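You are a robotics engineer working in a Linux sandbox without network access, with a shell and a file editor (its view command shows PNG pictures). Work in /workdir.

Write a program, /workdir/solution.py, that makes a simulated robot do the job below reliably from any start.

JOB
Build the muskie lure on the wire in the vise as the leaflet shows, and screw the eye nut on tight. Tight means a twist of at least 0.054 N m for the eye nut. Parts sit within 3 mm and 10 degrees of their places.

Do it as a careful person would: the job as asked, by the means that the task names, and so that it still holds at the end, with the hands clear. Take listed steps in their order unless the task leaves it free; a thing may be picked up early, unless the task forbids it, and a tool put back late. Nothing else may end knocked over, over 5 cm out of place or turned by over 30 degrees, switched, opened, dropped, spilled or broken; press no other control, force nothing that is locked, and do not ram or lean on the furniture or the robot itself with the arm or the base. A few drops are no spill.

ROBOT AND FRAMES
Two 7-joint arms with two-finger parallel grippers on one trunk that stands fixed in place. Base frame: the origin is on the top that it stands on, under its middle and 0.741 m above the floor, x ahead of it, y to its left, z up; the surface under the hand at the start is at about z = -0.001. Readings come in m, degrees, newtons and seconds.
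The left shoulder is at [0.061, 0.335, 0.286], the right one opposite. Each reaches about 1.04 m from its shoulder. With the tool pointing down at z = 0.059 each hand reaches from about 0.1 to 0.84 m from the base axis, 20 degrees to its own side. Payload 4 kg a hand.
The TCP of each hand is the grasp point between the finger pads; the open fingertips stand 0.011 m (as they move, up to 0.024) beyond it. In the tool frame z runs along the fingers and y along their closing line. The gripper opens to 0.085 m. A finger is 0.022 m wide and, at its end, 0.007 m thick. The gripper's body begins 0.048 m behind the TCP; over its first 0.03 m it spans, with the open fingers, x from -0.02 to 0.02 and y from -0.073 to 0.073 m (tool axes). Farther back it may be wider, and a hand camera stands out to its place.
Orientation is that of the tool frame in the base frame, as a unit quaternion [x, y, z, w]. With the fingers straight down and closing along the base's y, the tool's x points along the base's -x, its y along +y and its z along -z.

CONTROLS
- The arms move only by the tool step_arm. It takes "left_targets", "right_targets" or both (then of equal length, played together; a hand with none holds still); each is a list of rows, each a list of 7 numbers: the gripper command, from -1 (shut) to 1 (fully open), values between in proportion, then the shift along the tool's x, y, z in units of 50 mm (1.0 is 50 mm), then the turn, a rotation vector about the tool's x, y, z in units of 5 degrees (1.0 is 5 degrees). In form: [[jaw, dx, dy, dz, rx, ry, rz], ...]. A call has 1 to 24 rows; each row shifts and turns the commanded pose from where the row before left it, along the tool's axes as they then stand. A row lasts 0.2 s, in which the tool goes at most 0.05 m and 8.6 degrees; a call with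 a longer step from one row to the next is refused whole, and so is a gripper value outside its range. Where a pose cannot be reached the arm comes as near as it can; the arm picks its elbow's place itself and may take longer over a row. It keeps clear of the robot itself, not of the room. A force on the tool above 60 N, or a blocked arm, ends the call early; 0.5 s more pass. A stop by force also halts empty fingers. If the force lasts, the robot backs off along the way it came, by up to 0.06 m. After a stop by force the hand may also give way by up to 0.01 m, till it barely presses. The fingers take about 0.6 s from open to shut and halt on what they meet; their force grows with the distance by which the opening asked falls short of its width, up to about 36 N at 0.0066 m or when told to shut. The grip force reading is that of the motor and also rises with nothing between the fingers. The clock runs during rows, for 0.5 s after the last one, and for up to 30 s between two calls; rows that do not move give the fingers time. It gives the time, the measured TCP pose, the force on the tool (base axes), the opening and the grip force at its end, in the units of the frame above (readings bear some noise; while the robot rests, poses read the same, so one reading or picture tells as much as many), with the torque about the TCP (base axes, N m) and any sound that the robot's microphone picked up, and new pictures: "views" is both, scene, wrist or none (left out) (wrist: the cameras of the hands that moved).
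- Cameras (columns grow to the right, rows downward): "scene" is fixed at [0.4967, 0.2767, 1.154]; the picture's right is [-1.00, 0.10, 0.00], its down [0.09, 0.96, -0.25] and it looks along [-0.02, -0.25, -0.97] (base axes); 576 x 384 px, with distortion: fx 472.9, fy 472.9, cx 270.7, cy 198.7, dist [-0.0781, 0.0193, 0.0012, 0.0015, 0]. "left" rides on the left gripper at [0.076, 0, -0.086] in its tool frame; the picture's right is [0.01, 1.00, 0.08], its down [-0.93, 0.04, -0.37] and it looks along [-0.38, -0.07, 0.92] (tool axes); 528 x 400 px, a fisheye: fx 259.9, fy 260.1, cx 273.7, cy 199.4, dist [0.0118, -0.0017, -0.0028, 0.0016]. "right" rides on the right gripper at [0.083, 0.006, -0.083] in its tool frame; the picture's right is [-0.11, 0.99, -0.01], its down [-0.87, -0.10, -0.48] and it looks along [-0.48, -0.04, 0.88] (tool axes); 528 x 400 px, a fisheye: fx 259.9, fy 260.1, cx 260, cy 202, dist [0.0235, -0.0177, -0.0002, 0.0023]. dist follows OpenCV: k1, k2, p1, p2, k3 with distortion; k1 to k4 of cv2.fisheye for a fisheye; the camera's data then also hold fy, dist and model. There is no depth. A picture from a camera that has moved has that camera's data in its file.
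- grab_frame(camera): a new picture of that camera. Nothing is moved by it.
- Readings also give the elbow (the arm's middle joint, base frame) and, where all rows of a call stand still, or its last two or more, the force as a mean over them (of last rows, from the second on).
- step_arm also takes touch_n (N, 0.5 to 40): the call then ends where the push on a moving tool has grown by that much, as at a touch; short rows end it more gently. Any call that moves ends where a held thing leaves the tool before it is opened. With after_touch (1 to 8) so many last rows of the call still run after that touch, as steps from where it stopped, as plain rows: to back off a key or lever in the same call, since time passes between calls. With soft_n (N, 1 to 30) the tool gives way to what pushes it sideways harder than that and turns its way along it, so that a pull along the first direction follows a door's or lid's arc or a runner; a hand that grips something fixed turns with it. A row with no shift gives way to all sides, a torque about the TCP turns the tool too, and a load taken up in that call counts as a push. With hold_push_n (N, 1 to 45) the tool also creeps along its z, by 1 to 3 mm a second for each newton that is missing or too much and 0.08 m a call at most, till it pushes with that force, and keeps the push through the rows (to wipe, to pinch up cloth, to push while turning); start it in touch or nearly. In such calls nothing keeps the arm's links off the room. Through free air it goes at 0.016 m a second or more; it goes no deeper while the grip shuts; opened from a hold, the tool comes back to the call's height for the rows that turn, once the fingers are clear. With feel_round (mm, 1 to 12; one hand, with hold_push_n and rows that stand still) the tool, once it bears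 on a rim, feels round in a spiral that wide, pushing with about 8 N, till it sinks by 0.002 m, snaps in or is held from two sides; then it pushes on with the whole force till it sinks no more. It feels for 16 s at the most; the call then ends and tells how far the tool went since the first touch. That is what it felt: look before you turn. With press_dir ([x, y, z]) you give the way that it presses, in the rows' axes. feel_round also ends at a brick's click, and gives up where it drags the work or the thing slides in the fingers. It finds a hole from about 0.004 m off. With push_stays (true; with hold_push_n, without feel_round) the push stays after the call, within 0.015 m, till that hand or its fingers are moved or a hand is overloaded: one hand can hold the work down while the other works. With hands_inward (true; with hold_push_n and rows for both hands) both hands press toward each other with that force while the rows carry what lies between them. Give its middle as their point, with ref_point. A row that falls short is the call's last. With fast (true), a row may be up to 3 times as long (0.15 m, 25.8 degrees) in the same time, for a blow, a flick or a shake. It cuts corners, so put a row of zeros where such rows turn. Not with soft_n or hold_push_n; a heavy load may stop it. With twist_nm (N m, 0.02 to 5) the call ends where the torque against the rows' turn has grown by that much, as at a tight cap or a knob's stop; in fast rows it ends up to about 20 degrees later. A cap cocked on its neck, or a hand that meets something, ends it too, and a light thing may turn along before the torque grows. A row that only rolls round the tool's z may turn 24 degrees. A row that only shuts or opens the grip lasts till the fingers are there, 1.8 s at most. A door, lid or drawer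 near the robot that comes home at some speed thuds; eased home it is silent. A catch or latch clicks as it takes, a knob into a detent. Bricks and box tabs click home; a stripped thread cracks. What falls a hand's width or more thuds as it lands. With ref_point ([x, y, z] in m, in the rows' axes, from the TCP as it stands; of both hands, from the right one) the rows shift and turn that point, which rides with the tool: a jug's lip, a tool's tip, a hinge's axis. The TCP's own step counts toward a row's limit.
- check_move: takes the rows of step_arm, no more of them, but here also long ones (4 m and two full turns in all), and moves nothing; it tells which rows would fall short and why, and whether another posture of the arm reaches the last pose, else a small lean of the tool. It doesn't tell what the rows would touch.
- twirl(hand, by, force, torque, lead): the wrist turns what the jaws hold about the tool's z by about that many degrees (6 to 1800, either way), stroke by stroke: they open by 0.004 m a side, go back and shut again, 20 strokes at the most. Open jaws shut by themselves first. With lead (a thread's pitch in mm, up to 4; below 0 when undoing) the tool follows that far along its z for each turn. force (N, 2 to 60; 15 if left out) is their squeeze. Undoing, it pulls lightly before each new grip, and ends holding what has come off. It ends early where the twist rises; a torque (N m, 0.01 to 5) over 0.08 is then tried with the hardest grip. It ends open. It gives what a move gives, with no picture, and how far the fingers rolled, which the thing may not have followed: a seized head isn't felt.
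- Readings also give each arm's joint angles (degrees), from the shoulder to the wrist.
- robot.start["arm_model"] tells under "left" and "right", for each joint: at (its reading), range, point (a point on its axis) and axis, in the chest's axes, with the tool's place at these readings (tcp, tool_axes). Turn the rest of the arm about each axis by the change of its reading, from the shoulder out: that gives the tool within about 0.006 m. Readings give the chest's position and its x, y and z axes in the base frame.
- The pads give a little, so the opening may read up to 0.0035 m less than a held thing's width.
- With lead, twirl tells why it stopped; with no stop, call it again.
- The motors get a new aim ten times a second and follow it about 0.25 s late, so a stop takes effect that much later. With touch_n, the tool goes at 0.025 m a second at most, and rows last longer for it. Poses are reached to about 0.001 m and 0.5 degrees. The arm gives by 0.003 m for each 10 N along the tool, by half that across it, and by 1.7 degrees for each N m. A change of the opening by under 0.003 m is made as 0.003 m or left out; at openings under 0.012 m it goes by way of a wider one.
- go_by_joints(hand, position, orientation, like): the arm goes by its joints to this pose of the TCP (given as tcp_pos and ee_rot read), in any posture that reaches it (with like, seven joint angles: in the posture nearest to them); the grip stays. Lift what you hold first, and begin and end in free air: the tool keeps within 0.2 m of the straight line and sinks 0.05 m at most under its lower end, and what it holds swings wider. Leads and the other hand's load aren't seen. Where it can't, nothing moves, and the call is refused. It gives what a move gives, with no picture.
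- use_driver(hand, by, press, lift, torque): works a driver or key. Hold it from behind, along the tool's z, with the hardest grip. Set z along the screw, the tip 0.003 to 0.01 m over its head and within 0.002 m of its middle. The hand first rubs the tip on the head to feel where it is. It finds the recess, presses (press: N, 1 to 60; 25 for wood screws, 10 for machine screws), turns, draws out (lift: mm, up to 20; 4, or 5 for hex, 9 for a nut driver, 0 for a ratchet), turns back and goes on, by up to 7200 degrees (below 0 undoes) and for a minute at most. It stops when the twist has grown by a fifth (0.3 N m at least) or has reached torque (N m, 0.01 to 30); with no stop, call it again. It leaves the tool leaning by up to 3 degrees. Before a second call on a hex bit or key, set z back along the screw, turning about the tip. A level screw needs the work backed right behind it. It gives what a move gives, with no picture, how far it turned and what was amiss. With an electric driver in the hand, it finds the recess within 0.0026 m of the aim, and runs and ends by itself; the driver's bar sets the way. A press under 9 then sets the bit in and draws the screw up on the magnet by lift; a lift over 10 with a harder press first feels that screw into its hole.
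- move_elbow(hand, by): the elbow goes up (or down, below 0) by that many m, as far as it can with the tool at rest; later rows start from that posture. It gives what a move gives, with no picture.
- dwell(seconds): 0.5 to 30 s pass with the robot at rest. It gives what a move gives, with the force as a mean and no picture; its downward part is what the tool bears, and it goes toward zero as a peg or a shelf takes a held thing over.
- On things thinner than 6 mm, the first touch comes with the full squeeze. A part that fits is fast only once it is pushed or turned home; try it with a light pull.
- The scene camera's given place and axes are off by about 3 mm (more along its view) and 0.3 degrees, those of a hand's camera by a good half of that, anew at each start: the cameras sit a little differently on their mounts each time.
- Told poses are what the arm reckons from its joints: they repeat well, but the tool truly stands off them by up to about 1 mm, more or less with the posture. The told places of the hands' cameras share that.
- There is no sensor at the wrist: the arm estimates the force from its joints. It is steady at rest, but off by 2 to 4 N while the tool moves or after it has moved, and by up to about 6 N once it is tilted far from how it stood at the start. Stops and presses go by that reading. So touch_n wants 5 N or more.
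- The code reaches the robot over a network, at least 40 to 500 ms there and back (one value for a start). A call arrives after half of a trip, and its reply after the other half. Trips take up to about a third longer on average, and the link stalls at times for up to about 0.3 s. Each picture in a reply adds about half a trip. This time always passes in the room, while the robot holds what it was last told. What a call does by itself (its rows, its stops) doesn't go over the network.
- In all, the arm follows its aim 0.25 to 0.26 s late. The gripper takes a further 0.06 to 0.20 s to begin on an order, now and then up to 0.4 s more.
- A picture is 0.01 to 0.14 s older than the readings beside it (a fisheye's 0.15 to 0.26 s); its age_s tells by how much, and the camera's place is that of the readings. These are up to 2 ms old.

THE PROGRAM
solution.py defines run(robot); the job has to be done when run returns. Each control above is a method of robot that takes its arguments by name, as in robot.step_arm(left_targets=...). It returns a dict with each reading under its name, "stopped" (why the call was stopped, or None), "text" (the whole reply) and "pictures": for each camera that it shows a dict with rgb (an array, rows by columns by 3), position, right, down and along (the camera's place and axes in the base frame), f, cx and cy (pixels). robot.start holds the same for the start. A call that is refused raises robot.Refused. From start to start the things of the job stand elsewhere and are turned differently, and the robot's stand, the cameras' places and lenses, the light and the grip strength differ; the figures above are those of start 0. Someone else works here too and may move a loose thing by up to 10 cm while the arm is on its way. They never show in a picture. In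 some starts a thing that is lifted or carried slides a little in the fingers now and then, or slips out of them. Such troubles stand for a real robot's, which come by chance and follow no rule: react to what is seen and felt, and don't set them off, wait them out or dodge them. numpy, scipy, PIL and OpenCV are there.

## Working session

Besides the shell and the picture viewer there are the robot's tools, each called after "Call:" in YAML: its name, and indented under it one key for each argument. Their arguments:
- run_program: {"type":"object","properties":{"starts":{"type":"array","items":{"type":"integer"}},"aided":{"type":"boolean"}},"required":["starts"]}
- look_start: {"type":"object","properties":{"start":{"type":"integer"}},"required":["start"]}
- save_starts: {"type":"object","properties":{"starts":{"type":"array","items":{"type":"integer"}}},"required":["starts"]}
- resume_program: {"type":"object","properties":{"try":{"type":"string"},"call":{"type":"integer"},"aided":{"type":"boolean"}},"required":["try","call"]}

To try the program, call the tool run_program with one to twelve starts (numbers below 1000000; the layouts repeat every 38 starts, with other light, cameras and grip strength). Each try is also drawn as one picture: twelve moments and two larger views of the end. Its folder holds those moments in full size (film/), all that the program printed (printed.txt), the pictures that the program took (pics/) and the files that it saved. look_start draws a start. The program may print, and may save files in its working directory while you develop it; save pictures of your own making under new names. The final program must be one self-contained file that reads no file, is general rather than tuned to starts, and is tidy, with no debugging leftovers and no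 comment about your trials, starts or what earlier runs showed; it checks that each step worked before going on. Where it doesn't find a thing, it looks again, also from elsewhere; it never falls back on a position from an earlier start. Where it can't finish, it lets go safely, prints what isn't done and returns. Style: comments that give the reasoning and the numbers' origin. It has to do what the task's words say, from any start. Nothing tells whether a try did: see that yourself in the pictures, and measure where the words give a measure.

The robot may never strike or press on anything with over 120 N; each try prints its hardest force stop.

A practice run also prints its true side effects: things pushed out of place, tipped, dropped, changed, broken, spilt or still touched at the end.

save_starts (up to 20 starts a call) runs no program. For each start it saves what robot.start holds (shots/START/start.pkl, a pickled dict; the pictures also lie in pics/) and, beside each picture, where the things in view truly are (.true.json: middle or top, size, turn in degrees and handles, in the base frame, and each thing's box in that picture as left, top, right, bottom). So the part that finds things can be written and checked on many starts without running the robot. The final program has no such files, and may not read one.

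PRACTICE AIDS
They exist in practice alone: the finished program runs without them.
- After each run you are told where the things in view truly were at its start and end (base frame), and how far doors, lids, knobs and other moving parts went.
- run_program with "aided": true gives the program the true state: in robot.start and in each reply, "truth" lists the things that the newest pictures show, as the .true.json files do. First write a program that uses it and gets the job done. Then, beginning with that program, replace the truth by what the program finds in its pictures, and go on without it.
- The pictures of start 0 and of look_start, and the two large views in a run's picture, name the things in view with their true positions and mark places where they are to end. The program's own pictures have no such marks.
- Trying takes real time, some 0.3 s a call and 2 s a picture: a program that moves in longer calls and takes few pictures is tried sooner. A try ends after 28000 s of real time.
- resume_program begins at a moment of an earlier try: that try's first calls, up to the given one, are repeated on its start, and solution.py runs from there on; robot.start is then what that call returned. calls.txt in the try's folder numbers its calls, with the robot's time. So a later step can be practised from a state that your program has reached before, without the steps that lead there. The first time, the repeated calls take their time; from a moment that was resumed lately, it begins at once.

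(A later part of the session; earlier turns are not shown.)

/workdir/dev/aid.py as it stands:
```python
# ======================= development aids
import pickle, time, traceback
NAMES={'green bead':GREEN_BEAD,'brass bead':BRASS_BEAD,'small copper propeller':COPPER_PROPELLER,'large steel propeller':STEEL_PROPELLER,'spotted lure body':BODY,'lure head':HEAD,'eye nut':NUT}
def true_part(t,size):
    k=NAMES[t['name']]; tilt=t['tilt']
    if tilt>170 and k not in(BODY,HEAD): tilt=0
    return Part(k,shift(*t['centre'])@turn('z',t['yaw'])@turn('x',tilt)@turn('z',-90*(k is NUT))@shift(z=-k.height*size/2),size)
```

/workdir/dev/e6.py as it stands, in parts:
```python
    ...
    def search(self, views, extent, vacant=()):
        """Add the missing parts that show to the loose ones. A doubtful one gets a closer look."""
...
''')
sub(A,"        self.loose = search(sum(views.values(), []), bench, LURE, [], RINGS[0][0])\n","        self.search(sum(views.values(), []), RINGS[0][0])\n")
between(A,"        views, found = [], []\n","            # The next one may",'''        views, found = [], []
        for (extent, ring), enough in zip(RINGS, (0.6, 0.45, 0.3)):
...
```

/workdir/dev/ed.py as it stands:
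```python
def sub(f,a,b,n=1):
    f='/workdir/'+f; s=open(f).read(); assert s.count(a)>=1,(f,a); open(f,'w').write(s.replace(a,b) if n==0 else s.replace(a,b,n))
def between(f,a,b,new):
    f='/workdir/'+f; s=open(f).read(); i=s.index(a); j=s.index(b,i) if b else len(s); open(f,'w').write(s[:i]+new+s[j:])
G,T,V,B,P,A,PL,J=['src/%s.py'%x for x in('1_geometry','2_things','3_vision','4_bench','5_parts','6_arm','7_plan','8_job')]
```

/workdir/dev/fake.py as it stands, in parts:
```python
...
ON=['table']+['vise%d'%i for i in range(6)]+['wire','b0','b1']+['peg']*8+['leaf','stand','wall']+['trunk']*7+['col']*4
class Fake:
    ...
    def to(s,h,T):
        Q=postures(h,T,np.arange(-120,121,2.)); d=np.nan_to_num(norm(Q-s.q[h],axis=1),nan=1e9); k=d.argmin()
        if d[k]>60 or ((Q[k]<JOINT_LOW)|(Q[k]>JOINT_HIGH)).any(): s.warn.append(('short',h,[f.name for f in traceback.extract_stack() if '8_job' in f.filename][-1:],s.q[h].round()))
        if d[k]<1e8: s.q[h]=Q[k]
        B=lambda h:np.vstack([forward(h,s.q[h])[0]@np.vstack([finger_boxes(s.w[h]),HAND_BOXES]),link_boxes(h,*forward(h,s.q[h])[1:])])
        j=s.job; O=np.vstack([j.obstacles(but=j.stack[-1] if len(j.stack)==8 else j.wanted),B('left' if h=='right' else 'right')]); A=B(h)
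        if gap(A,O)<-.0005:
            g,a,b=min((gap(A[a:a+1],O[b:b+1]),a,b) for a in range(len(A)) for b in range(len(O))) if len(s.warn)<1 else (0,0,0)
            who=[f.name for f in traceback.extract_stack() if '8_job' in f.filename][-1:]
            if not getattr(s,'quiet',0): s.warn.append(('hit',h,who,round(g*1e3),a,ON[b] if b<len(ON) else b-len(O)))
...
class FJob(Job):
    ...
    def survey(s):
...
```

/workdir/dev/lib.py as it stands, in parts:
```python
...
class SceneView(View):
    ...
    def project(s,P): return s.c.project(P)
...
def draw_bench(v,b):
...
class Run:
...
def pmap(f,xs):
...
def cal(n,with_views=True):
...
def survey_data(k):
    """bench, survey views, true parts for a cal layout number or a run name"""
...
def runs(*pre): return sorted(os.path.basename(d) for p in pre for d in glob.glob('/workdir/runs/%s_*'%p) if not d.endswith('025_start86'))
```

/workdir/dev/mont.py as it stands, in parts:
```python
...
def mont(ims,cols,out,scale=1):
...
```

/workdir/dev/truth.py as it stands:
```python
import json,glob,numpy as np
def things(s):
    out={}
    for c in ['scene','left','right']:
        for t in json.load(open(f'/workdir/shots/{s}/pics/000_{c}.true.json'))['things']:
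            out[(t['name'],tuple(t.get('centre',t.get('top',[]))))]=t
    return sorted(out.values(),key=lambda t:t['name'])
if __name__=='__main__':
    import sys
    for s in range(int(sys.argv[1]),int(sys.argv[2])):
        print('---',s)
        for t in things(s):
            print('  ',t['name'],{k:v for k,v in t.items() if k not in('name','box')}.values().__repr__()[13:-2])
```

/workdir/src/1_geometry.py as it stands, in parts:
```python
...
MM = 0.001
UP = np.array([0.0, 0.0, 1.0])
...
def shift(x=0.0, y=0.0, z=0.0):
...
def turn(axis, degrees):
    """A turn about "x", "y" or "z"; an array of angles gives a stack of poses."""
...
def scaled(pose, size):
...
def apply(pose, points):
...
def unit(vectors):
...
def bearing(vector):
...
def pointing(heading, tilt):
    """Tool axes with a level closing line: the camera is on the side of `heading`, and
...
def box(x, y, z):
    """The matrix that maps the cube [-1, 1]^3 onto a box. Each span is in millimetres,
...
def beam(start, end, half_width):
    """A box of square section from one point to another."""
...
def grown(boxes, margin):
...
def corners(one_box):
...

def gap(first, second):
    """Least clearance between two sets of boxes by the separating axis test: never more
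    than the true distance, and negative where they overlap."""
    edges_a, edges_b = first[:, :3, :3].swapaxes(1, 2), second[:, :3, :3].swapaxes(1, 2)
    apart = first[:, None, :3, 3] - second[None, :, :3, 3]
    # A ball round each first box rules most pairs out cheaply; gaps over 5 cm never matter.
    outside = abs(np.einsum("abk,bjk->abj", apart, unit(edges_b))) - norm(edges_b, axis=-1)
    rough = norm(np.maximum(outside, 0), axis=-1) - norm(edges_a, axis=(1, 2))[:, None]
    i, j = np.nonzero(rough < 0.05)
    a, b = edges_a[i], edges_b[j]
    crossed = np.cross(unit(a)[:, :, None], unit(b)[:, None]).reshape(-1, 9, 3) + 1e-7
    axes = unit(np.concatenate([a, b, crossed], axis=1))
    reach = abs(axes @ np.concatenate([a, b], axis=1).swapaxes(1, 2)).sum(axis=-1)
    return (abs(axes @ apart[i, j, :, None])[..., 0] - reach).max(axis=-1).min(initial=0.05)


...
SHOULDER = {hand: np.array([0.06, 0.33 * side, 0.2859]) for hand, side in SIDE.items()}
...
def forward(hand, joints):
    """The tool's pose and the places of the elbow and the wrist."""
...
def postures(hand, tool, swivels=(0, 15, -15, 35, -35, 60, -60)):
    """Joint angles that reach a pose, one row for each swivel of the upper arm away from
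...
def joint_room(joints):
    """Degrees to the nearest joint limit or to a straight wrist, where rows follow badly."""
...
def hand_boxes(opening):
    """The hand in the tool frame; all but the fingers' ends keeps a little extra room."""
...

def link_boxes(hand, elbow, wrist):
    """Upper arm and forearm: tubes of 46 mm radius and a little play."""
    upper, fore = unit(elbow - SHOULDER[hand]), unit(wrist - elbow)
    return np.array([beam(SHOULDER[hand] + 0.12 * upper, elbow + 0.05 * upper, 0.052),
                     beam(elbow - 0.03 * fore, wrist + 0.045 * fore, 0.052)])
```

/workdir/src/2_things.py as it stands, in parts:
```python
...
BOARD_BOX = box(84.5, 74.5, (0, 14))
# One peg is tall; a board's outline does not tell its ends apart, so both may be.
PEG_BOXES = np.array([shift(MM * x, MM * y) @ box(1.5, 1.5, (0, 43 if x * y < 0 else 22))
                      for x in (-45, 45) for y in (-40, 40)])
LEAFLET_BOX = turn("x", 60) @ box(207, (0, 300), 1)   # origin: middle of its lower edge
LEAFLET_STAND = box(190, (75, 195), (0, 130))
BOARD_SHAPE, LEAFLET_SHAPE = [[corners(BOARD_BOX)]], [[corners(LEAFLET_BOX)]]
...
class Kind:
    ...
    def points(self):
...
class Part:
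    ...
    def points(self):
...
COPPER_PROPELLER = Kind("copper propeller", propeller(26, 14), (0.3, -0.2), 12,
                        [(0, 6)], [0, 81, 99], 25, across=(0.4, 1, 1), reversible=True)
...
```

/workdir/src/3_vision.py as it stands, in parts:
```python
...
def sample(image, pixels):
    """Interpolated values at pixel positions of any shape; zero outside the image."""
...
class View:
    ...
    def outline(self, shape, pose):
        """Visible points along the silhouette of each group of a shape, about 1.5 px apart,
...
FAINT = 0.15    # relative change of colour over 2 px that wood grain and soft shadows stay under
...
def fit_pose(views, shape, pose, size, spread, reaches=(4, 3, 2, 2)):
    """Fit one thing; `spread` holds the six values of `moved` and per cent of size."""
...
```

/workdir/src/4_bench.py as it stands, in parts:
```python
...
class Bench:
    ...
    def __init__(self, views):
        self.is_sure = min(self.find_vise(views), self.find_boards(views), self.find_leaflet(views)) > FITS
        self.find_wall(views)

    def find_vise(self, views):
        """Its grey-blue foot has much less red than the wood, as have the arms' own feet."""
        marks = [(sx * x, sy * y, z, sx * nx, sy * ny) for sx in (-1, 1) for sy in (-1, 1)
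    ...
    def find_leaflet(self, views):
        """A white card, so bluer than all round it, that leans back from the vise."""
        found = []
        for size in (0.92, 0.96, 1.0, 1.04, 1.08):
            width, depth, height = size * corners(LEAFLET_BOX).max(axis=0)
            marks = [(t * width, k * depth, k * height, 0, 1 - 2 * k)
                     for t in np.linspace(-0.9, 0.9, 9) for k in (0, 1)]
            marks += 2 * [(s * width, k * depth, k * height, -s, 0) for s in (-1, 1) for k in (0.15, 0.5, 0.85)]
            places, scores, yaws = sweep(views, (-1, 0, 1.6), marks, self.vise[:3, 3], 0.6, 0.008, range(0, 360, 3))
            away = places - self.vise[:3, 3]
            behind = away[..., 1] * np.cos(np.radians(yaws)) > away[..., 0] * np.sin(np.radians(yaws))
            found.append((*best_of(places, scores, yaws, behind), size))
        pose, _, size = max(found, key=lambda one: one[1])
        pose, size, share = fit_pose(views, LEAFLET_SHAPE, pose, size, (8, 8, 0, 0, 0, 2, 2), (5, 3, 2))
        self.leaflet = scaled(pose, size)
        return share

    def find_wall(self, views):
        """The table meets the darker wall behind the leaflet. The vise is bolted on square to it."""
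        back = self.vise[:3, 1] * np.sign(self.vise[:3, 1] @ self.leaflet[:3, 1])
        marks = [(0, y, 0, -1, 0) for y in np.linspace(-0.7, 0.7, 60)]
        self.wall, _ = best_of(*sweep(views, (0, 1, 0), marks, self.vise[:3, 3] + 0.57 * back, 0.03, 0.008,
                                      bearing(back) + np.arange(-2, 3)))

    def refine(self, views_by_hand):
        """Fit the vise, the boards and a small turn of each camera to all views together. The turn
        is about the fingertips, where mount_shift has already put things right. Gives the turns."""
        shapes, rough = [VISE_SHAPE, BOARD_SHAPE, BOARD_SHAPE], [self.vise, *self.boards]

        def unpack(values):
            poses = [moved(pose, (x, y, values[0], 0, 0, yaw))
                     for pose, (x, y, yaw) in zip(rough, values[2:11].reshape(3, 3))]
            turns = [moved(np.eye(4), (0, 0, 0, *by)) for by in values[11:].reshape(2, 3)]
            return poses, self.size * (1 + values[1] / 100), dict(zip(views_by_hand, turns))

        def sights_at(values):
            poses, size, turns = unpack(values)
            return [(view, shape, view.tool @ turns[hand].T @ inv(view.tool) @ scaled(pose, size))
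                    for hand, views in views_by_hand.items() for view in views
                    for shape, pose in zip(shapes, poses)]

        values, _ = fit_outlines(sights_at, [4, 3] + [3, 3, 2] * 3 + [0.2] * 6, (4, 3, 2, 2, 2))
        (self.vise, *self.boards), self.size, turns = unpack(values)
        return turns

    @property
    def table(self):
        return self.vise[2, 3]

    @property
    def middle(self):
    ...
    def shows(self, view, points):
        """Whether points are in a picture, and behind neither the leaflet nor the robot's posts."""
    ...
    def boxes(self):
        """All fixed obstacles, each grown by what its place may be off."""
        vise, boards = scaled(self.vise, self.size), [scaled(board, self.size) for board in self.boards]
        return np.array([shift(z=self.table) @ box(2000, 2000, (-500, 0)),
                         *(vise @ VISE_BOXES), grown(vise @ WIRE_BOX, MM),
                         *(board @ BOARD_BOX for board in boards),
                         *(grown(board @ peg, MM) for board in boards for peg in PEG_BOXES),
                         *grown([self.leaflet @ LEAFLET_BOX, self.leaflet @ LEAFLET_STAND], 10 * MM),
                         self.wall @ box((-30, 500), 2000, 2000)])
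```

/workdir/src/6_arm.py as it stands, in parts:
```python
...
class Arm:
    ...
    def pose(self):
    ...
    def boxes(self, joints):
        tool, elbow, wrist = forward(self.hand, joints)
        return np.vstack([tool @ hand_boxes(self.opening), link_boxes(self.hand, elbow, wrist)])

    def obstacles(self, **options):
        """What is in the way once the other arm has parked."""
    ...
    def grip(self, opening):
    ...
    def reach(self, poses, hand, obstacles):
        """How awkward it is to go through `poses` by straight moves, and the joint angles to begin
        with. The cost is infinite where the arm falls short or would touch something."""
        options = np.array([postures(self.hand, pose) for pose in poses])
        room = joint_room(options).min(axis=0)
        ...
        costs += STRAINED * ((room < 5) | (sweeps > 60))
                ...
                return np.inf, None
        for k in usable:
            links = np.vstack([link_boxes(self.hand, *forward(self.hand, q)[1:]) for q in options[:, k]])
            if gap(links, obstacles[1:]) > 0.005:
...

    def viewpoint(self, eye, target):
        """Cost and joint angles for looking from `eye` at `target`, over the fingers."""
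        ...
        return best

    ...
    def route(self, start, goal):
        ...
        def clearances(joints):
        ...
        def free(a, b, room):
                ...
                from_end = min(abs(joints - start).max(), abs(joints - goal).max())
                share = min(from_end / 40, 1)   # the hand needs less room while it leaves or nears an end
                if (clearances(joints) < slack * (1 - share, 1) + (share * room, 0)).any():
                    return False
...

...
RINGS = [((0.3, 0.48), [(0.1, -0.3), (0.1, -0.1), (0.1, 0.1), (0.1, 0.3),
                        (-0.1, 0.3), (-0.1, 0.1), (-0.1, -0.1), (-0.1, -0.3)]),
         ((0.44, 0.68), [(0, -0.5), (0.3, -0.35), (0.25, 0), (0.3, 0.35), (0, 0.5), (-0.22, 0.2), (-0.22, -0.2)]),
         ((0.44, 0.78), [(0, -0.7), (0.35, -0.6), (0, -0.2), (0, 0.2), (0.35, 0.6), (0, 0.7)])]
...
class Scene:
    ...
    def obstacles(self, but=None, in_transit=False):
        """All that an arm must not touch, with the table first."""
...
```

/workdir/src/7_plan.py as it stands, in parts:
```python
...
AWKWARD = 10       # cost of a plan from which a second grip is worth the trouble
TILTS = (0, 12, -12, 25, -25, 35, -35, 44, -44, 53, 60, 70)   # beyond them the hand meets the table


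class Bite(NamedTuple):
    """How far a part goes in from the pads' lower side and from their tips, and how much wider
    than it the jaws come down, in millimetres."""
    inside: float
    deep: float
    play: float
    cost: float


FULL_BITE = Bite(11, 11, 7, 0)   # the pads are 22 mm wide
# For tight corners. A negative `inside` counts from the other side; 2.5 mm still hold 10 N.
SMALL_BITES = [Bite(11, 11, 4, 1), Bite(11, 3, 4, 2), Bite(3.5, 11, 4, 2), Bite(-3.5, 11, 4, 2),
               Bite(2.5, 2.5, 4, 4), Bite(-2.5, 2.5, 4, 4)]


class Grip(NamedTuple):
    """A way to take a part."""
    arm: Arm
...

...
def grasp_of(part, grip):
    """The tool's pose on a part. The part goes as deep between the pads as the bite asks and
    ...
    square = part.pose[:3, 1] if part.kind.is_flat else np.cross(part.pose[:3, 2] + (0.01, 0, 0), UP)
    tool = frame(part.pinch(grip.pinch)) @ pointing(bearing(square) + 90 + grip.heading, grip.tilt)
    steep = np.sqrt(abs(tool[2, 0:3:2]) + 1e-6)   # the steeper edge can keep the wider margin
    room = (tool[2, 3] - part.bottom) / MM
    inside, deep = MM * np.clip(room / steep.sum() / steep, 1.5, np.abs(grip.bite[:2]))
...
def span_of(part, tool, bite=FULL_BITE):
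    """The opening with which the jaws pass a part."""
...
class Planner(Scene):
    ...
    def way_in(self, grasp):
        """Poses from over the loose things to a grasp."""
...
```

View /tmp/a.png

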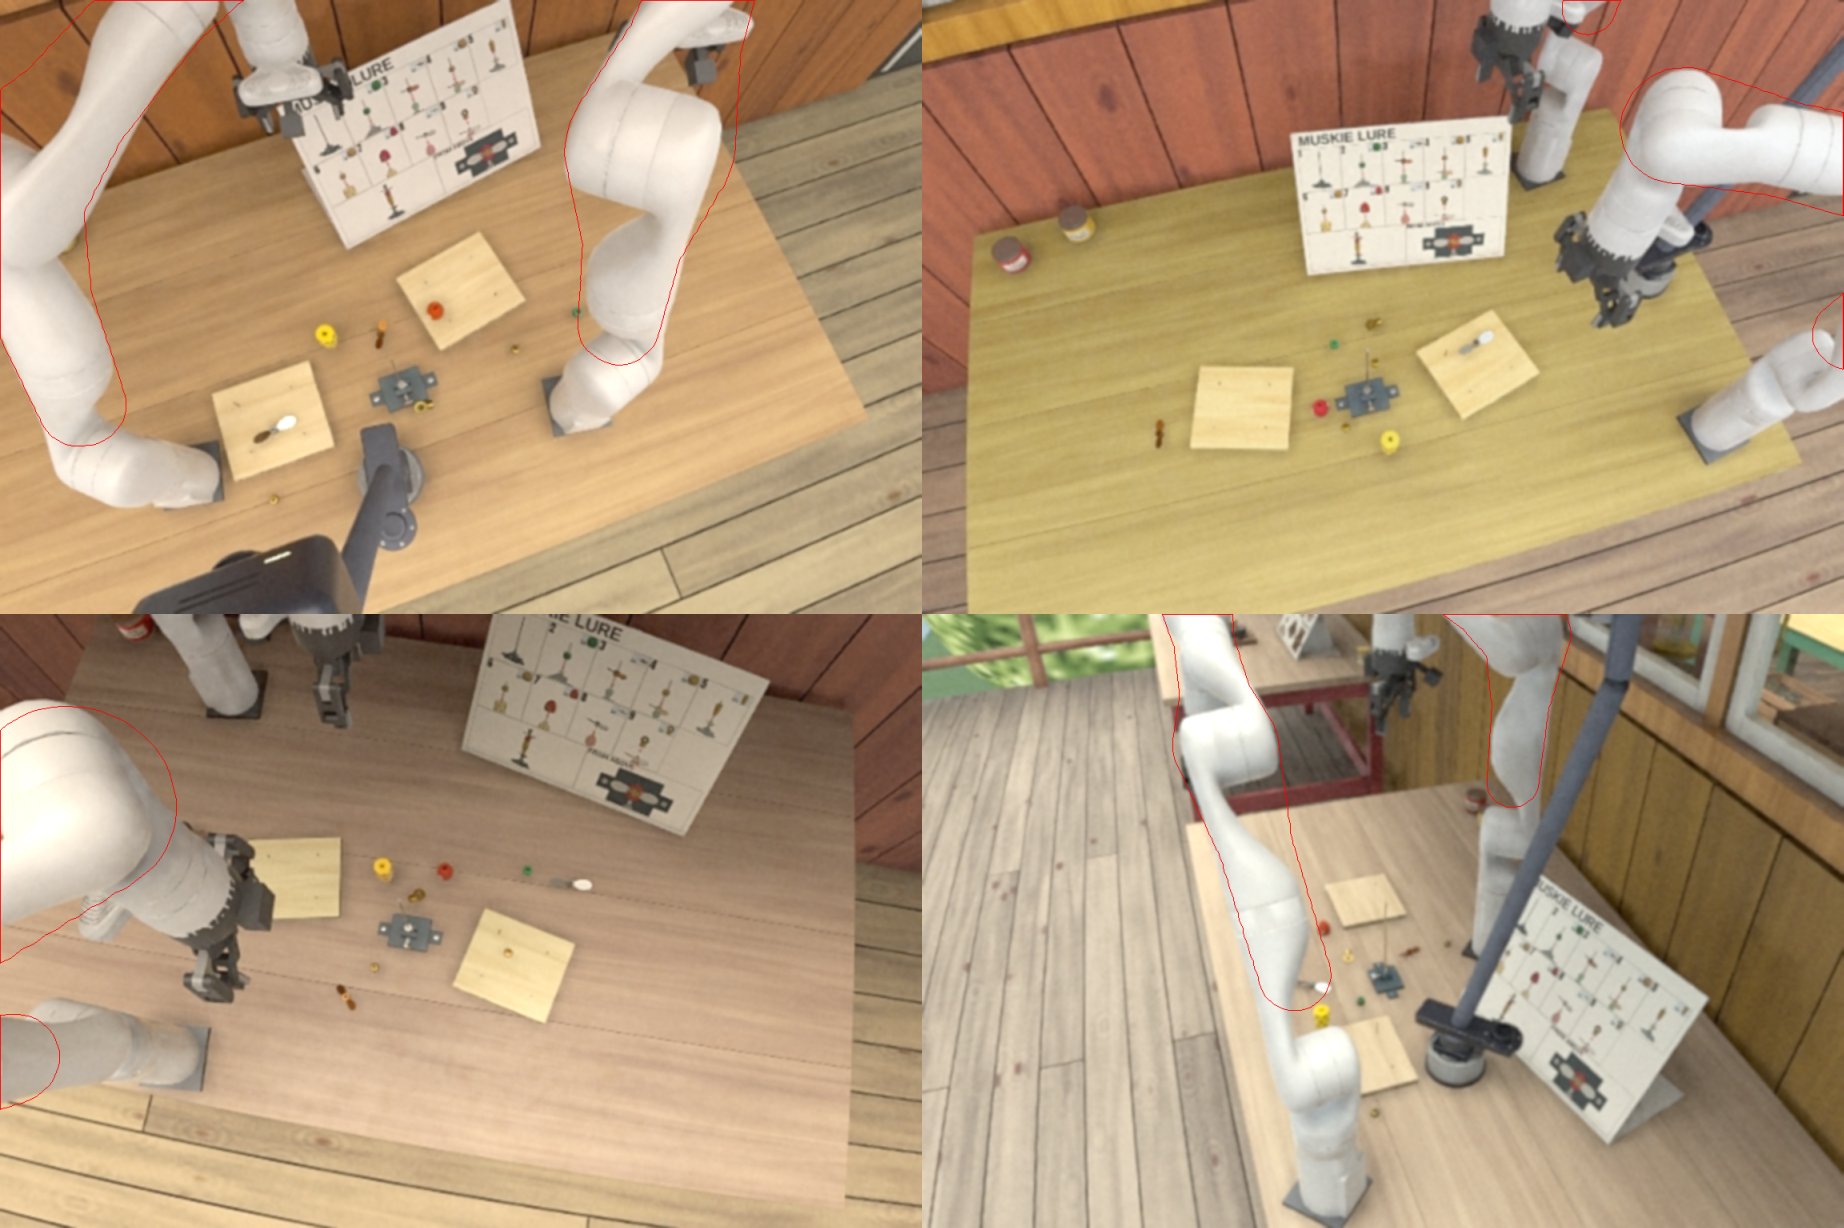

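```bash
cd /workdir/dev && cat > e7.py <<'EOF'
from ed import *
between(G,"def gap(first, second):","    i, j = np.nonzero",'''def distances(points, boxes):
    """From each point to each box."""
    edges = boxes[:, :3, :3].swapaxes(1, 2)
    outside = abs(np.einsum("abk,bjk->abj", points[:, None] - boxes[:, :3, 3], unit(edges))) - norm(edges, axis=-1)
    return norm(np.maximum(outside, 0), axis=-1)


def gap(first, second):
    """Least clearance between two sets of boxes by the separating axis test: never more
    than the true distance, and negative where they overlap."""
    edges_a, edges_b = first[:, :3, :3].swapaxes(1, 2), second[:, :3, :3].swapaxes(1, 2)
    apart = first[:, None, :3, 3] - second[None, :, :3, 3]
    # A ball round each first box rules most pairs out cheaply; gaps over 5 cm never matter.
    rough = distances(first[:, :3, 3], second) - norm(edges_a, axis=(1, 2))[:, None]
''')
between(G,"def link_boxes(",None,'''def link_boxes(hand, joints):
    """Upper arm and forearm with a little play, as obstacles for the other arm."""
    _, elbow, wrist = forward(hand, joints)
    upper, fore = unit(elbow - SHOULDER[hand]), unit(wrist - elbow)
    return np.array([beam(SHOULDER[hand] + 0.12 * upper, elbow + 0.05 * upper, 0.052),
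                     beam(elbow - 0.03 * fore, wrist + 0.045 * fore, 0.052)])


def link_gap(hand, joints, obstacles):
    """Clearance of the upper arm and the forearm: tubes of 46 mm radius that bulge 12 mm to the sides."""
    _, elbow, wrist = forward(hand, joints)
    balls = [np.linspace(start, end, 22)[skip:] + side * 0.012 * unit(np.cross(end - start, UP))
             for start, end, skip in ((SHOULDER[hand], elbow, 8), (elbow, wrist, 0)) for side in (-1, 1)]
    return distances(np.vstack(balls), obstacles).min() - 0.046

''')
sub(A,'''        tool, elbow, wrist = forward(self.hand, joints)
        return np.vstack([tool @ hand_boxes(self.opening), link_boxes(self.hand, elbow, wrist)])''',
'''        return np.vstack([forward(self.hand, joints)[0] @ hand_boxes(self.opening), link_boxes(self.hand, joints)])''')
between(A,"        for k in usable:\n            links","    def viewpoint",'''        best = np.inf, None
        for k in itertools.takewhile(lambda k: costs[k] < best[0], usable):
            beside = min(link_gap(self.hand, joints, obstacles[1:]) for joints in options[:, k])
            if beside > 0 and costs[k] + 8 * np.exp(-beside / 0.008) < best[0]:
                best = costs[k] + 8 * np.exp(-beside / 0.008), options[0, k]
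        return best[0] + 8 * np.exp(-clearance / 0.004), best[1]

''')
sub(A,'''            tool, elbow, wrist = forward(self.hand, joints)
            return gap(tool @ hand, obstacles), gap(link_boxes(self.hand, elbow, wrist), obstacles[1:])''',
'''            return (gap(forward(self.hand, joints)[0] @ hand, obstacles),
                    link_gap(self.hand, joints, obstacles[1:]))''')
sub(A,'''                share = min(from_end / 40, 1)   # the hand needs less room while it leaves or nears an end
                if (clearances(joints) < slack * (1 - share, 1) + (share * room, 0)).any():''','''                share = min(from_end / 40, 1)   # the arm needs less room while it leaves or nears an end
                if (clearances(joints) < slack * (1 - share) + room * share).any():''')
s=open('fake.py').read().replace("link_boxes(h,*forward(h,s.q[h])[1:])","link_boxes(h,s.q[h])").replace("A=B(h)\n","A=B(h)[:-2]\n        g=link_gap(h,s.q[h],O[1:])\n        if g<-.001: s.warn.append(('link',h,[f.name for f in traceback.extract_stack() if '8_job' in f.filename][-1:],round(g*1e3)))\n"); open('fake.py','w').write(s)
EOF
python e7.py; cat > f3.py <<'EOF'
from fake import *
r=Fake(6); j=FJob(r); j.n=6; j.out=[]; r.job=j; j.survey(); p=[p for p in j.loose if p.kind is COPPER_PROPELLER][0]; a=j.arms['right']; OB=a.obstacles(but=p); print(p.middle,bearing(p.pose[:3,0]))
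for b in (FULL_BITE,SMALL_BITES[2],SMALL_BITES[4]):
  for h in range(0,360,15):
    for t in (44,48,53,56,60,65,70):
        g=Grip(a,h,t,0,b); G=grasp_of(p,g); O=np.array([postures(a.hand,T,(0,4,-4,8,-8,15,-15)) for T in [*j.way_in(G),shift(z=.12)@G]]); room=joint_room(O).min(0)
        if room.max()>2:
            H=shift(z=.0015)@G@hand_boxes(span_of(p,G,b)); print(b[:2],h,t,[(i,ON[k] if k<len(ON) else k,round(gap(H[i:i+1],OB[k:k+1])*1e3)) for i in range(len(H)) for k in range(1,len(OB)) if gap(H[i:i+1],OB[k:k+1])<.0005],[(int(room[k]),round(1e3*min(link_gap(a.hand,q,OB[1:]) for q in O[:,k]))) for k in range(7) if room[k]>2])
EOF
python f3.py
```

```text
[ 0.999 -0.07  -0.001] -110.0
(11, 11) 285 60 [(11, 'b1', -5), (11, 'peg', -1)] [(14, -20), (14, -20), (15, -15), (15, -15), (13, -30), (13, -30), (10, -14)]
(11, 11) 285 65 [(9, 'peg', -1), (11, 'b1', -15), (11, 'peg', -2)] [(20, -18), (20, -18), (16, -13), (16, -13), (20, -26), (20, -26), (12, -10)]
(11, 11) 285 70 [(5, 'b1', -3), (7, 'b1', -3), (8, 'b1', -1), (9, 'b1', -2), (9, 'peg', -10), (10, 'b1', 0), (11, 'b1', -25), (11, 'peg', -2)] [(22, -20), (22, -20), (17, -15), (17, -15), (23, -28), (23, -28), (11, -11)]
(11, 11) 300 53 [(11, 'peg', -2)] [(5, -10), (5, -10), (3, -10), (9, -14), (9, -14), (6, -12)]
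(11, 11) 300 56 [(11, 'peg', -3)] [(6, -9), (6, -9)]
(11, 11) 300 60 [(5, 'b1', -1), (11, 'b1', -5), (11, 'peg', -3)] [(6, -6), (6, -6)]
(11, 11) 300 65 [(5, 'b1', -4), (10, 'peg', -11), (11, 'b1', -15), (11, 'peg', -3)] [(2, -6), (2, -6), (7, -7), (7, -7)]
(11, 11) 300 70 [(5, 'b1', -8), (7, 'b1', -3), (8, 'b1', -1), (9, 'b1', -2), (10, 'b1', 0), (10, 'peg', -23), (11, 'b1', -25), (11, 'peg', -3)] [(7, -10), (8, -10), (6, -9), (11, -11), (11, -11)]
(11, 11) 315 53 [(11, 'peg', -2)] [(9, -13), (9, -13), (14, -14), (14, -14), (6, -20), (2, -20), (18, -21)]
(11, 11) 315 56 [(5, 'b1', 0), (11, 'peg', -9)] [(6, -8), (6, -8), (12, -9), (12, -9), (2, -13), (17, -14)]
(11, 11) 315 60 [(5, 'b1', -2), (11, 'b1', -5), (11, 'peg', -9)] [(7, -6), (7, -6), (12, -7), (12, -7), (2, -10), (2, -10), (17, -11)]
(11, 11) 315 65 [(5, 'b1', -6), (10, 'peg', -11), (11, 'b1', -15), (11, 'peg', -9)] [(7, -8), (7, -8), (12, -7), (12, -7), (2, -10), (2, -10), (17, -11)]
(11, 11) 315 70 [(5, 'b1', -9), (7, 'b1', -3), (7, 'peg', -1), (8, 'b1', -1), (9, 'b1', -2), (10, 'b1', 0), (10, 'peg', -23), (11, 'b1', -25), (11, 'peg', -9)] [(11, -11), (11, -11), (15, -11), (15, -11), (7, -14), (7, -14), (19, -15)]
(11, 11) 330 65 [(5, 'b1', -6), (11, 'b1', -14)] [(9, -42), (9, -42), (11, -41), (11, -41)]
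(11, 11) 330 70 [(5, 'b1', -8), (7, 'b1', -4), (8, 'b1', -1), (9, 'b1', -2), (10, 'b1', 0), (11, 'b1', -22)] [(13, -45), (13, -45), (14, -43), (14, -43), (12, -46), (12, -46), (15, -46)]
(3.5, 11) 285 60 [(11, 'b1', -5), (11, 'peg', -1)] [(14, -20), (14, -20), (15, -15), (15, -15), (13, -30), (13, -30), (10, -14)]
(3.5, 11) 285 65 [(9, 'peg', 0), (11, 'b1', -15), (11, 'peg', -2)] [(20, -18), (20, -18), (16, -13), (16, -13), (20, -26), (20, -26), (12, -10)]
(3.5, 11) 285 70 [(5, 'b1', -3), (7, 'b1', -2), (8, 'b1', 0), (9, 'b1', -1), (9, 'peg', -9), (11, 'b1', -24), (11, 'peg', -2)] [(22, -20), (22, -20), (17, -15), (17, -15), (23, -28), (23, -28), (11, -11)]
(3.5, 11) 300 53 [(11, 'peg', -2)] [(5, -10), (5, -10), (4, -10), (9, -15), (9, -15), (6, -12)]
(3.5, 11) 300 56 [(11, 'peg', -3)] [(6, -9), (6, -9)]
(3.5, 11) 300 60 [(5, 'b1', -1), (11, 'b1', -5), (11, 'peg', -3)] [(6, -6), (6, -6)]
(3.5, 11) 300 65 [(5, 'b1', -4), (10, 'peg', -10), (11, 'b1', -15), (11, 'peg', -3)] [(2, -6), (2, -6), (7, -7), (7, -7)]
(3.5, 11) 300 70 [(5, 'b1', -7), (7, 'b1', -3), (8, 'b1', 0), (9, 'b1', -1), (10, 'peg', -23), (11, 'b1', -24), (11, 'peg', -3)] [(7, -10), (8, -10), (6, -9), (11, -11), (11, -11)]
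(3.5, 11) 315 53 [(11, 'peg', -2)] [(9, -13), (9, -13), (14, -14), (14, -14), (6, -20), (2, -20), (17, -22)]
(3.5, 11) 315 56 [(11, 'peg', -9)] [(6, -9), (6, -9), (12, -9), (12, -9), (2, -13), (17, -14)]
(3.5, 11) 315 60 [(5, 'b1', -2), (11, 'b1', -5), (11, 'peg', -9)] [(7, -6), (7, -6), (12, -7), (12, -7), (2, -10), (2, -10), (17, -11)]
(3.5, 11) 315 65 [(5, 'b1', -5), (10, 'peg', -10), (11, 'b1', -15), (11, 'peg', -9)] [(7, -7), (7, -7), (12, -7), (12, -7), (2, -10), (2, -10), (17, -11)]
(3.5, 11) 315 70 [(5, 'b1', -9), (7, 'b1', -3), (7, 'peg', 0), (8, 'b1', 0), (9, 'b1', -1), (10, 'peg', -22), (11, 'b1', -24), (11, 'peg', -9)] [(11, -11), (11, -11), (15, -11), (15, -11), (7, -14), (7, -14), (19, -15)]
(3.5, 11) 330 65 [(5, 'b1', -4), (11, 'b1', -13)] [(9, -42), (9, -42), (10, -41), (10, -41)]
(3.5, 11) 330 70 [(5, 'b1', -7), (7, 'b1', -3), (8, 'b1', 0), (9, 'b1', -1), (11, 'b1', -21)] [(13, -45), (13, -45), (14, -43), (14, -43), (12, -46), (12, -46), (15, -46)]
(2.5, 2.5) 285 56 [] [(4, -27), (4, -27), (6, -21)]
(2.5, 2.5) 285 60 [(11, 'b1', -2)] [(16, -17), (16, -17), (15, -13), (15, -13), (15, -26), (15, -26), (10, -11)]
(2.5, 2.5) 285 65 [(11, 'b1', -12), (11, 'peg', -1)] [(20, -15), (20, -15), (15, -11), (15, -11), (22, -22), (22, -22), (11, -8)]
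(2.5, 2.5) 285 70 [(5, 'b1', -2), (7, 'b1', 0), (9, 'peg', -7), (11, 'b1', -22), (11, 'peg', -2)] [(22, -17), (22, -17), (17, -12), (17, -12), (25, -24), (25, -24), (12, -8)]
(2.5, 2.5) 300 53 [(11, 'peg', -1)] [(5, -8), (5, -8), (3, -8), (9, -12), (9, -12), (6, -10)]
(2.5, 2.5) 300 56 [(11, 'peg', -3)] [(6, -7), (6, -7)]
(2.5, 2.5) 300 60 [(11, 'b1', -2), (11, 'peg', -3)] [(6, -4), (6, -4)]
(2.5, 2.5) 300 65 [(5, 'b1', -3), (10, 'peg', -9), (11, 'b1', -12), (11, 'peg', -3)] [(2, -3), (2, -3), (7, -5), (7, -5)]
(2.5, 2.5) 300 70 [(5, 'b1', -6), (7, 'b1', 0), (10, 'peg', -22), (11, 'b1', -22), (11, 'peg', -3)] [(7, -7), (9, -7), (6, -6), (12, -8), (12, -8)]
(2.5, 2.5) 315 53 [(11, 'peg', -1)] [(9, -11), (9, -11), (14, -12), (14, -12), (6, -17), (2, -17), (19, -19)]
(2.5, 2.5) 315 56 [(11, 'peg', -8)] [(6, -7), (6, -7), (12, -7), (12, -7), (2, -11), (17, -12)]
(2.5, 2.5) 315 60 [(5, 'b1', 0), (11, 'b1', -2), (11, 'peg', -9)] [(7, -4), (7, -4), (12, -5), (12, -5), (2, -7), (2, -7), (17, -9)]
(2.5, 2.5) 315 65 [(5, 'b1', -3), (10, 'peg', -9), (11, 'b1', -12), (11, 'peg', -9)] [(7, -5), (7, -5), (12, -5), (12, -5), (2, -8), (2, -8), (17, -9)]
(2.5, 2.5) 315 70 [(5, 'b1', -6), (7, 'b1', -1), (7, 'peg', 0), (10, 'peg', -21), (11, 'b1', -22), (11, 'peg', -9)] [(12, -9), (12, -9), (15, -8), (15, -8), (7, -11), (8, -11), (20, -12)]
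(2.5, 2.5) 330 65 [(5, 'b1', -3), (11, 'b1', -12)] [(13, -37), (13, -37), (14, -35), (14, -35), (12, -46), (12, -46), (15, -43)]
(2.5, 2.5) 330 70 [(5, 'b1', -6), (7, 'b1', -1), (11, 'b1', -20)] [(17, -40), (17, -40), (18, -37), (18, -37), (16, -46), (16, -46), (18, -40)]
```

```bash
cd /workdir/dev && cat > t10.py <<'EOF'
exec(open("/workdir/dev/lib.py").read())
def rod_shows(views,b,foot):
    """how plainly a thin upright rod shows"""
    line=foot+np.outer(np.linspace(26,40,8)*MM*b.size,UP); tot=0; n=1e-6
    for v in views:
        px=v.project(line); way=px[-1]-px[0]; side=2.5*unit(way)[::-1]*(1,-1)
        l,m,r=(sample(v.tints,px+k*side+np.linspace(-.6,.6,5)[:,None,None]*side)[...,2] for k in(-1,0,1))
        w=norm(way)**2*b.shows(v,line).all()
        tot+=w*np.median(np.minimum(l,r)-m,axis=1).max(); n+=w
    return tot/n
def one(k):
    b,V,P=survey_data(k)
    S=[rod_shows(V,b,apply(scaled(B,b.size),MM*np.array((s*45,-s*40,0)))) for B in b.boards for s in(1,-1)]
    return k,np.round(S,3)
for k,S in pmap(one,list(range(38))+runs('025','031')):
    o=np.sort(S)
    if o[-1]<.08 or o[-2]>.012: print(k,S)
EOF
python t10.py
```

```text
1 [ 0.219  0.001  0.117 -0.   ]
025_start77 [ 0.089 -0.004  0.161  0.002]
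```

```bash
cd /workdir/dev && cat > e8.py <<'EOF'
from ed import *
between(T,"# One peg is tall","LEAFLET_BOX",'''PEG_PLACES, SHORT_PEG, TALL_PEG = [(x, y) for x in (-45, 45) for y in (-40, 40)], 22, 43
''')
sub(B,'''        self.find_wall(views)

    def find_vise''','''        self.find_wall(views)
        self.pegs = []

    def find_vise''')
between(B,"        pose, size, share = fit_pose(views, LEAFLET_SHAPE","    def find_wall",'''        return self.fit_leaflet(views, pose, size)

    def fit_leaflet(self, views, pose, size):
        pose = shift(z=self.table - pose[2, 3]) @ pose
        pose, size, share = fit_pose(views, LEAFLET_SHAPE, pose, size, (8, 8, 0, 0, 0, 2, 2), (5, 3, 2))
        self.leaflet = scaled(pose, size)
        return share

    def peg(self, views, foot):
        """A peg's box. It is a tall one if a line darker than both its sides shows over a short one's top."""
        line = apply(foot, np.outer(np.linspace(SHORT_PEG + 4, TALL_PEG - 3, 8), MM * UP))
        total, weights = 0, 0
        for view in (view for view in views if self.shows(view, line).all()):
            pixels = view.project(line)
            beside = 2.5 * unit(pixels[-1] - pixels[0])[::-1] * (1, -1)
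            tries = pixels + np.linspace(-0.6, 0.6, 5)[:, None, None] * beside
            left, middle, right = (sample(view.tints, tries + k * beside)[..., 2] for k in (-1, 0, 1))
            weight = norm(pixels[-1] - pixels[0]) ** 2
            total += weight * np.median(np.minimum(left, right) - middle, axis=1).max()
            weights += weight
        return foot @ box(1.5, 1.5, (0, TALL_PEG if total >= weights * FAINT / 5 else SHORT_PEG))

''')
sub(B,'''        (self.vise, *self.boards), self.size, turns = unpack(values)
        return turns
''','''        (self.vise, *self.boards), self.size, turns = unpack(values)
        return turns

    def add_details(self, views):
        self.fit_leaflet(views, self.leaflet, 1.0)
        self.pegs = [self.peg(views, scaled(board, self.size) @ shift(MM * x, MM * y))
                     for board in self.boards for x, y in PEG_PLACES]
''')
sub(B,'''                         *(grown(board @ peg, MM) for board in boards for peg in PEG_BOXES),
                         *grown([self.leaflet @ LEAFLET_BOX, self.leaflet @ LEAFLET_STAND], 10 * MM),
''','''                         *(grown(peg, MM) for peg in self.pegs),
                         *grown([self.leaflet @ LEAFLET_BOX, self.leaflet @ LEAFLET_STAND], MM),
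''')
sub(A,"        self.search(sum(views.values(), []), RINGS[0][0])\n","        bench.add_details(sum(views.values(), []))\n        self.search(sum(views.values(), []), RINGS[0][0])\n")
EOF
python e8.py; cat > t10.py <<'EOF'
exec(open("/workdir/dev/lib.py").read())
def one(k):
    b,V,P,d=cal(k); z0=corners(b.leaflet@LEAFLET_BOX)[:,2].max(); b.add_details(V); d['bench']=b.__dict__; pickle.dump(d,open('/workdir/dev/cal/%d.pkl'%k,'wb'))
    t=[t for t in d['truth'] if 'leaflet' in t['name']]; C=corners(b.leaflet@LEAFLET_BOX)
    return k,''.join('T' if norm(p[:3,2])>.015 else '.' for p in b.pegs),[round(x['size'][2]*1e3) for x in d['truth'] if 'board' in x['name']],t and np.round([(z0-t[0]['foot_top_z'][1])*1e3,(C[:,2].max()-t[0]['foot_top_z'][1])*1e3]).tolist()
print(pmap(one,range(38)))
EOF
python t10.py
```

```text
[(0, '.T......', [23], [-4.0, -1.0]), (1, '..T...T.', [22], [-0.0, -1.0]), (2, '......T.', [23], [-3.0, -1.0]), (3, '..T.....', [39], [0.0, -1.0]), (4, '.....T..', [39], [-3.0, -3.0]), (5, '.....T..', [45], [-3.0, -1.0]), (6, '..T.....', [23], [-4.0, -4.0]), (7, '......T.', [23], [-3.0, -2.0]), (8, '.....T..', [42], [-2.0, -0.0]), (9, '..T.....', [43], [-2.0, -1.0]), (10, '......T.', [41], [-2.0, -1.0]), (11, '.T......', [42], [-1.0, 1.0]), (12, '..T.....', [41], [-3.0, -1.0]), (13, '.....T..', [39], [-2.0, -1.0]), (14, '.T......', [40], [1.0, -0.0]), (15, '..T.....', [41], [-2.0, -1.0]), (16, '..T.....', [39], [-0.0, -1.0]), (17, '......T.', [43], [-2.0, -1.0]), (18, '..T.....', [41], [3.0, -1.0]), (19, '......T.', [44], [-1.0, -1.0]), (20, '.....T..', [23], [-3.0, -1.0]), (21, '......T.', [42], [-5.0, -1.0]), (22, '.....T..', [45], [-3.0, -1.0]), (23, '......T.', [40], [-1.0, -1.0]), (24, '.....T..', [41], [-25.0, -22.0]), (25, '......T.', [45], [-2.0, -1.0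]), (26, '..T.....', [21], [-4.0, -1.0]), (27, '.....T..', [39], [-2.0, -2.0]), (28, '..T.....', [44], [1.0, -1.0]), (29, '..T.....', [44], [-4.0, -2.0]), (30, '.T......', [40], [-2.0, -1.0]), (31, '.....T..', [41], [-3.0, -2.0]), (32, '..T.T...', [42], [-4.0, -1.0]), (33, '.....T..', [43], [-2.0, -1.0]), (34, '......T.', [45], [-2.0, -1.0]), (35, '.T......', [22], [-4.0, -2.0]), (36, '......T.', [21], [-3.0, -1.0]), (37, '..T.....', [23], [-2.0, -1.0])]
```

```bash
cd /workdir/dev && cat > t11.py <<'EOF'
exec(open("/workdir/dev/lib.py").read())
ims=[]
for k in (24,6):
    b,V,P,d=cal(k); V.sort(key=lambda v:-len(v.outline(LEAFLET_SHAPE,b.leaflet)[0])); ims+=[draw_bench(v,b) for v in V[:3]]; print([t for t in d['truth'] if 'leaflet' in t['name']],norm(b.leaflet[:3,0]),b.table,d['z'])
R=Run('031_start100'); print(corners(R.bench.leaflet@LEAFLET_BOX)[:,2].max(),norm(R.bench.leaflet[:3,0]))
mont(ims,3,'/tmp/a.png')
EOF
python t11.py
```

```text
[{'name': 'lure leaflet', 'centre': [-0.163, -0.139, 0.122], 'size': [0.412, 0.189, 0.26], 'yaw': 151.0, 'tilt': 0, 'foot_top_z': [-0.008, 0.252]}] 0.9165054647829649 -0.008471898190363451 -0.008047607021713834
[{'name': 'lure leaflet', 'centre': [0.411, -0.302, 0.12], 'size': [0.403, 0.185, 0.255], 'yaw': 163.0, 'tilt': 0, 'foot_top_z': [-0.007, 0.248]}] 0.9784319240471683 -0.010202449967998944 -0.007246191335847612
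0.2389557043680533 0.9597757990948099
```

View /tmp/a.png

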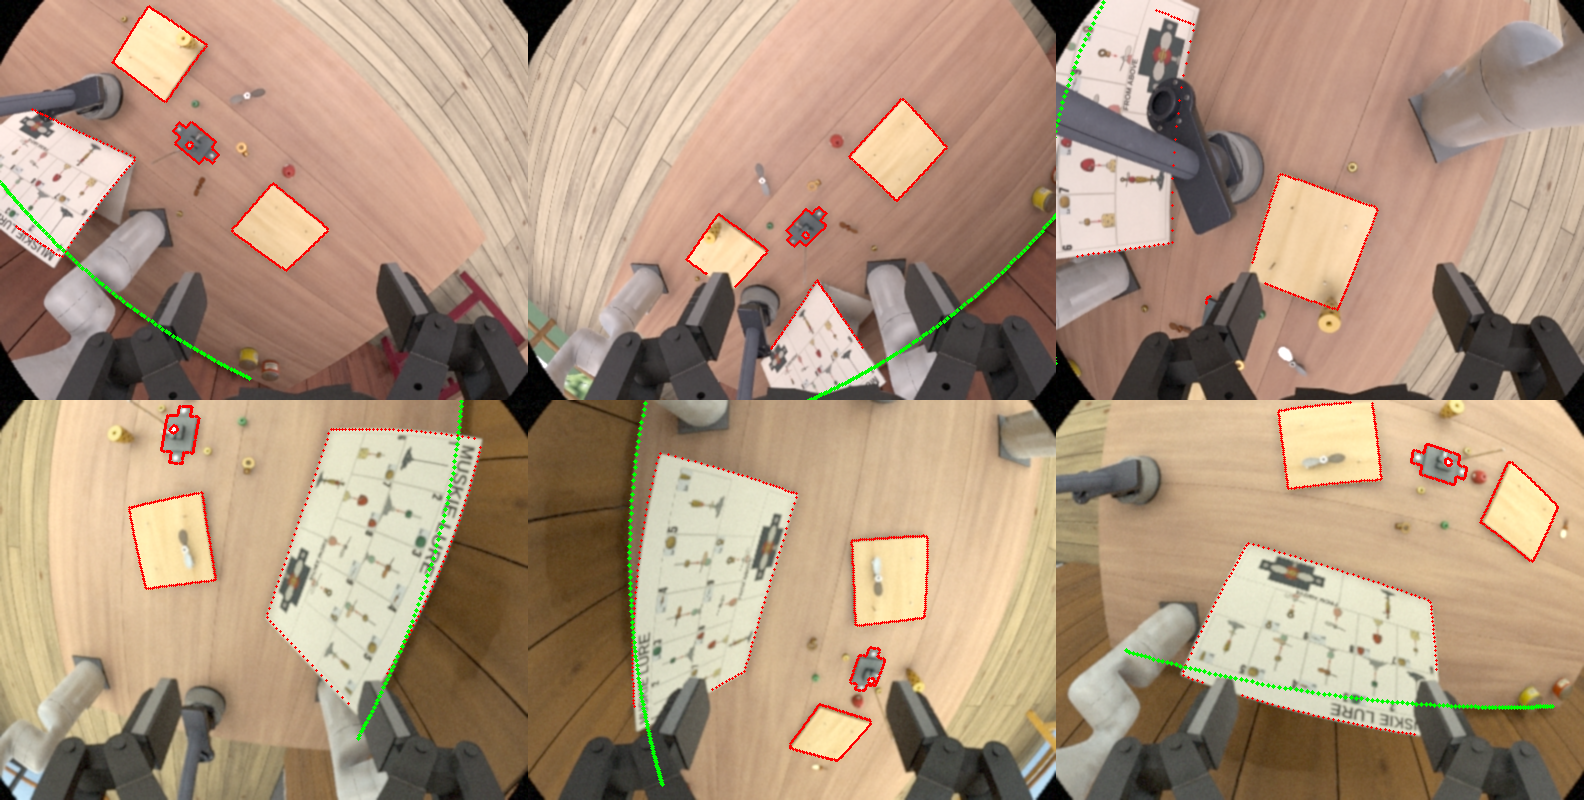

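```bash
cd /workdir/dev && cat > e9.py <<'EOF'
from ed import *
between(B,"        return self.fit_leaflet(views, pose, size)","        pose, size, share = fit_pose(views, LEAFLET_SHAPE","")
sub(B,"        self.fit_leaflet(views, self.leaflet, 1.0)\n","        self.find_leaflet(views)\n")
sub(PL,"TILTS = (0, 12, -12, 25, -25, 35, -35, 44, -44, 53, 60, 70)","TILTS = (0, 12, -12, 25, -25, 35, -35, 44, -44, 53, 57, 61, 70)")
between(PL,"class Bite(","class Grip(",'''class Bite(NamedTuple):
    """How far a part goes in from the pads' lower side and from their tips, and how much wider
    than it the jaws come down, in millimetres; and how far the hand leans sideways."""
    inside: float
    deep: float
    play: float
    cost: float
    roll: float = 0


FULL_BITE = Bite(11, 11, 7, 0)   # the pads are 22 mm wide
# For tight corners. A negative `inside` counts from the other side; 2.5 mm still hold 10 N.
SMALL_BITES = [Bite(11, 11, 4, 1), Bite(11, 3, 4, 2), Bite(3.5, 11, 4, 2), Bite(-3.5, 11, 4, 2),
               *(Bite(inside, 2.5, 4, 4 + abs(roll) / 2, roll) for roll in (0, 12, -12) for inside in (2.5, -2.5))]


''')
sub(PL,"pointing(bearing(square) + 90 + grip.heading, grip.tilt)\n","pointing(bearing(square) + 90 + grip.heading, grip.tilt)\n    tool = tool @ turn(\"x\", grip.bite.roll)\n")
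EOF
python e9.py; sed -i 's/print(pmap(one,range(38)))/print([(o[0],o[3]) for o in pmap(one,range(38)) if abs(o[3][1])>1.5])/' t10.py; timeout 580 python t10.py
```

```text
[(4, [-3.0, -3.0]), (6, [-4.0, -3.0]), (7, [-2.0, -2.0]), (26, [-1.0, -5.0]), (27, [-2.0, -2.0]), (29, [-2.0, -2.0]), (31, [-2.0, -2.0]), (33, [-1.0, -2.0]), (35, [-2.0, -2.0])]
```

```bash
cd /workdir/dev && timeout 580 python fake.py 6 11
```

```text
6 | gre:R-44(5) cop:R53k45[p0 11 3](25)> cop:L57(6) S53 bra:R44(4) spo:L44(3) bra:L57(5) red:R44(5) ste:L12(4) S0 eye:R25(8) S-44 S44 v4 T629 cpu52 
11 cop:L61(7)> eye:R53[p1 11 11](6)> !!no arm can take the brass bead!! | gre:L44(5)f50 cop:L44(7) S44 bra:R57(5) spo:R53(4) !!no arm can take the brass bead!! red:L35(4) ste:L25(3) S0 eye:R44(5) S-44 S0 v4 T642 cpu85 
```

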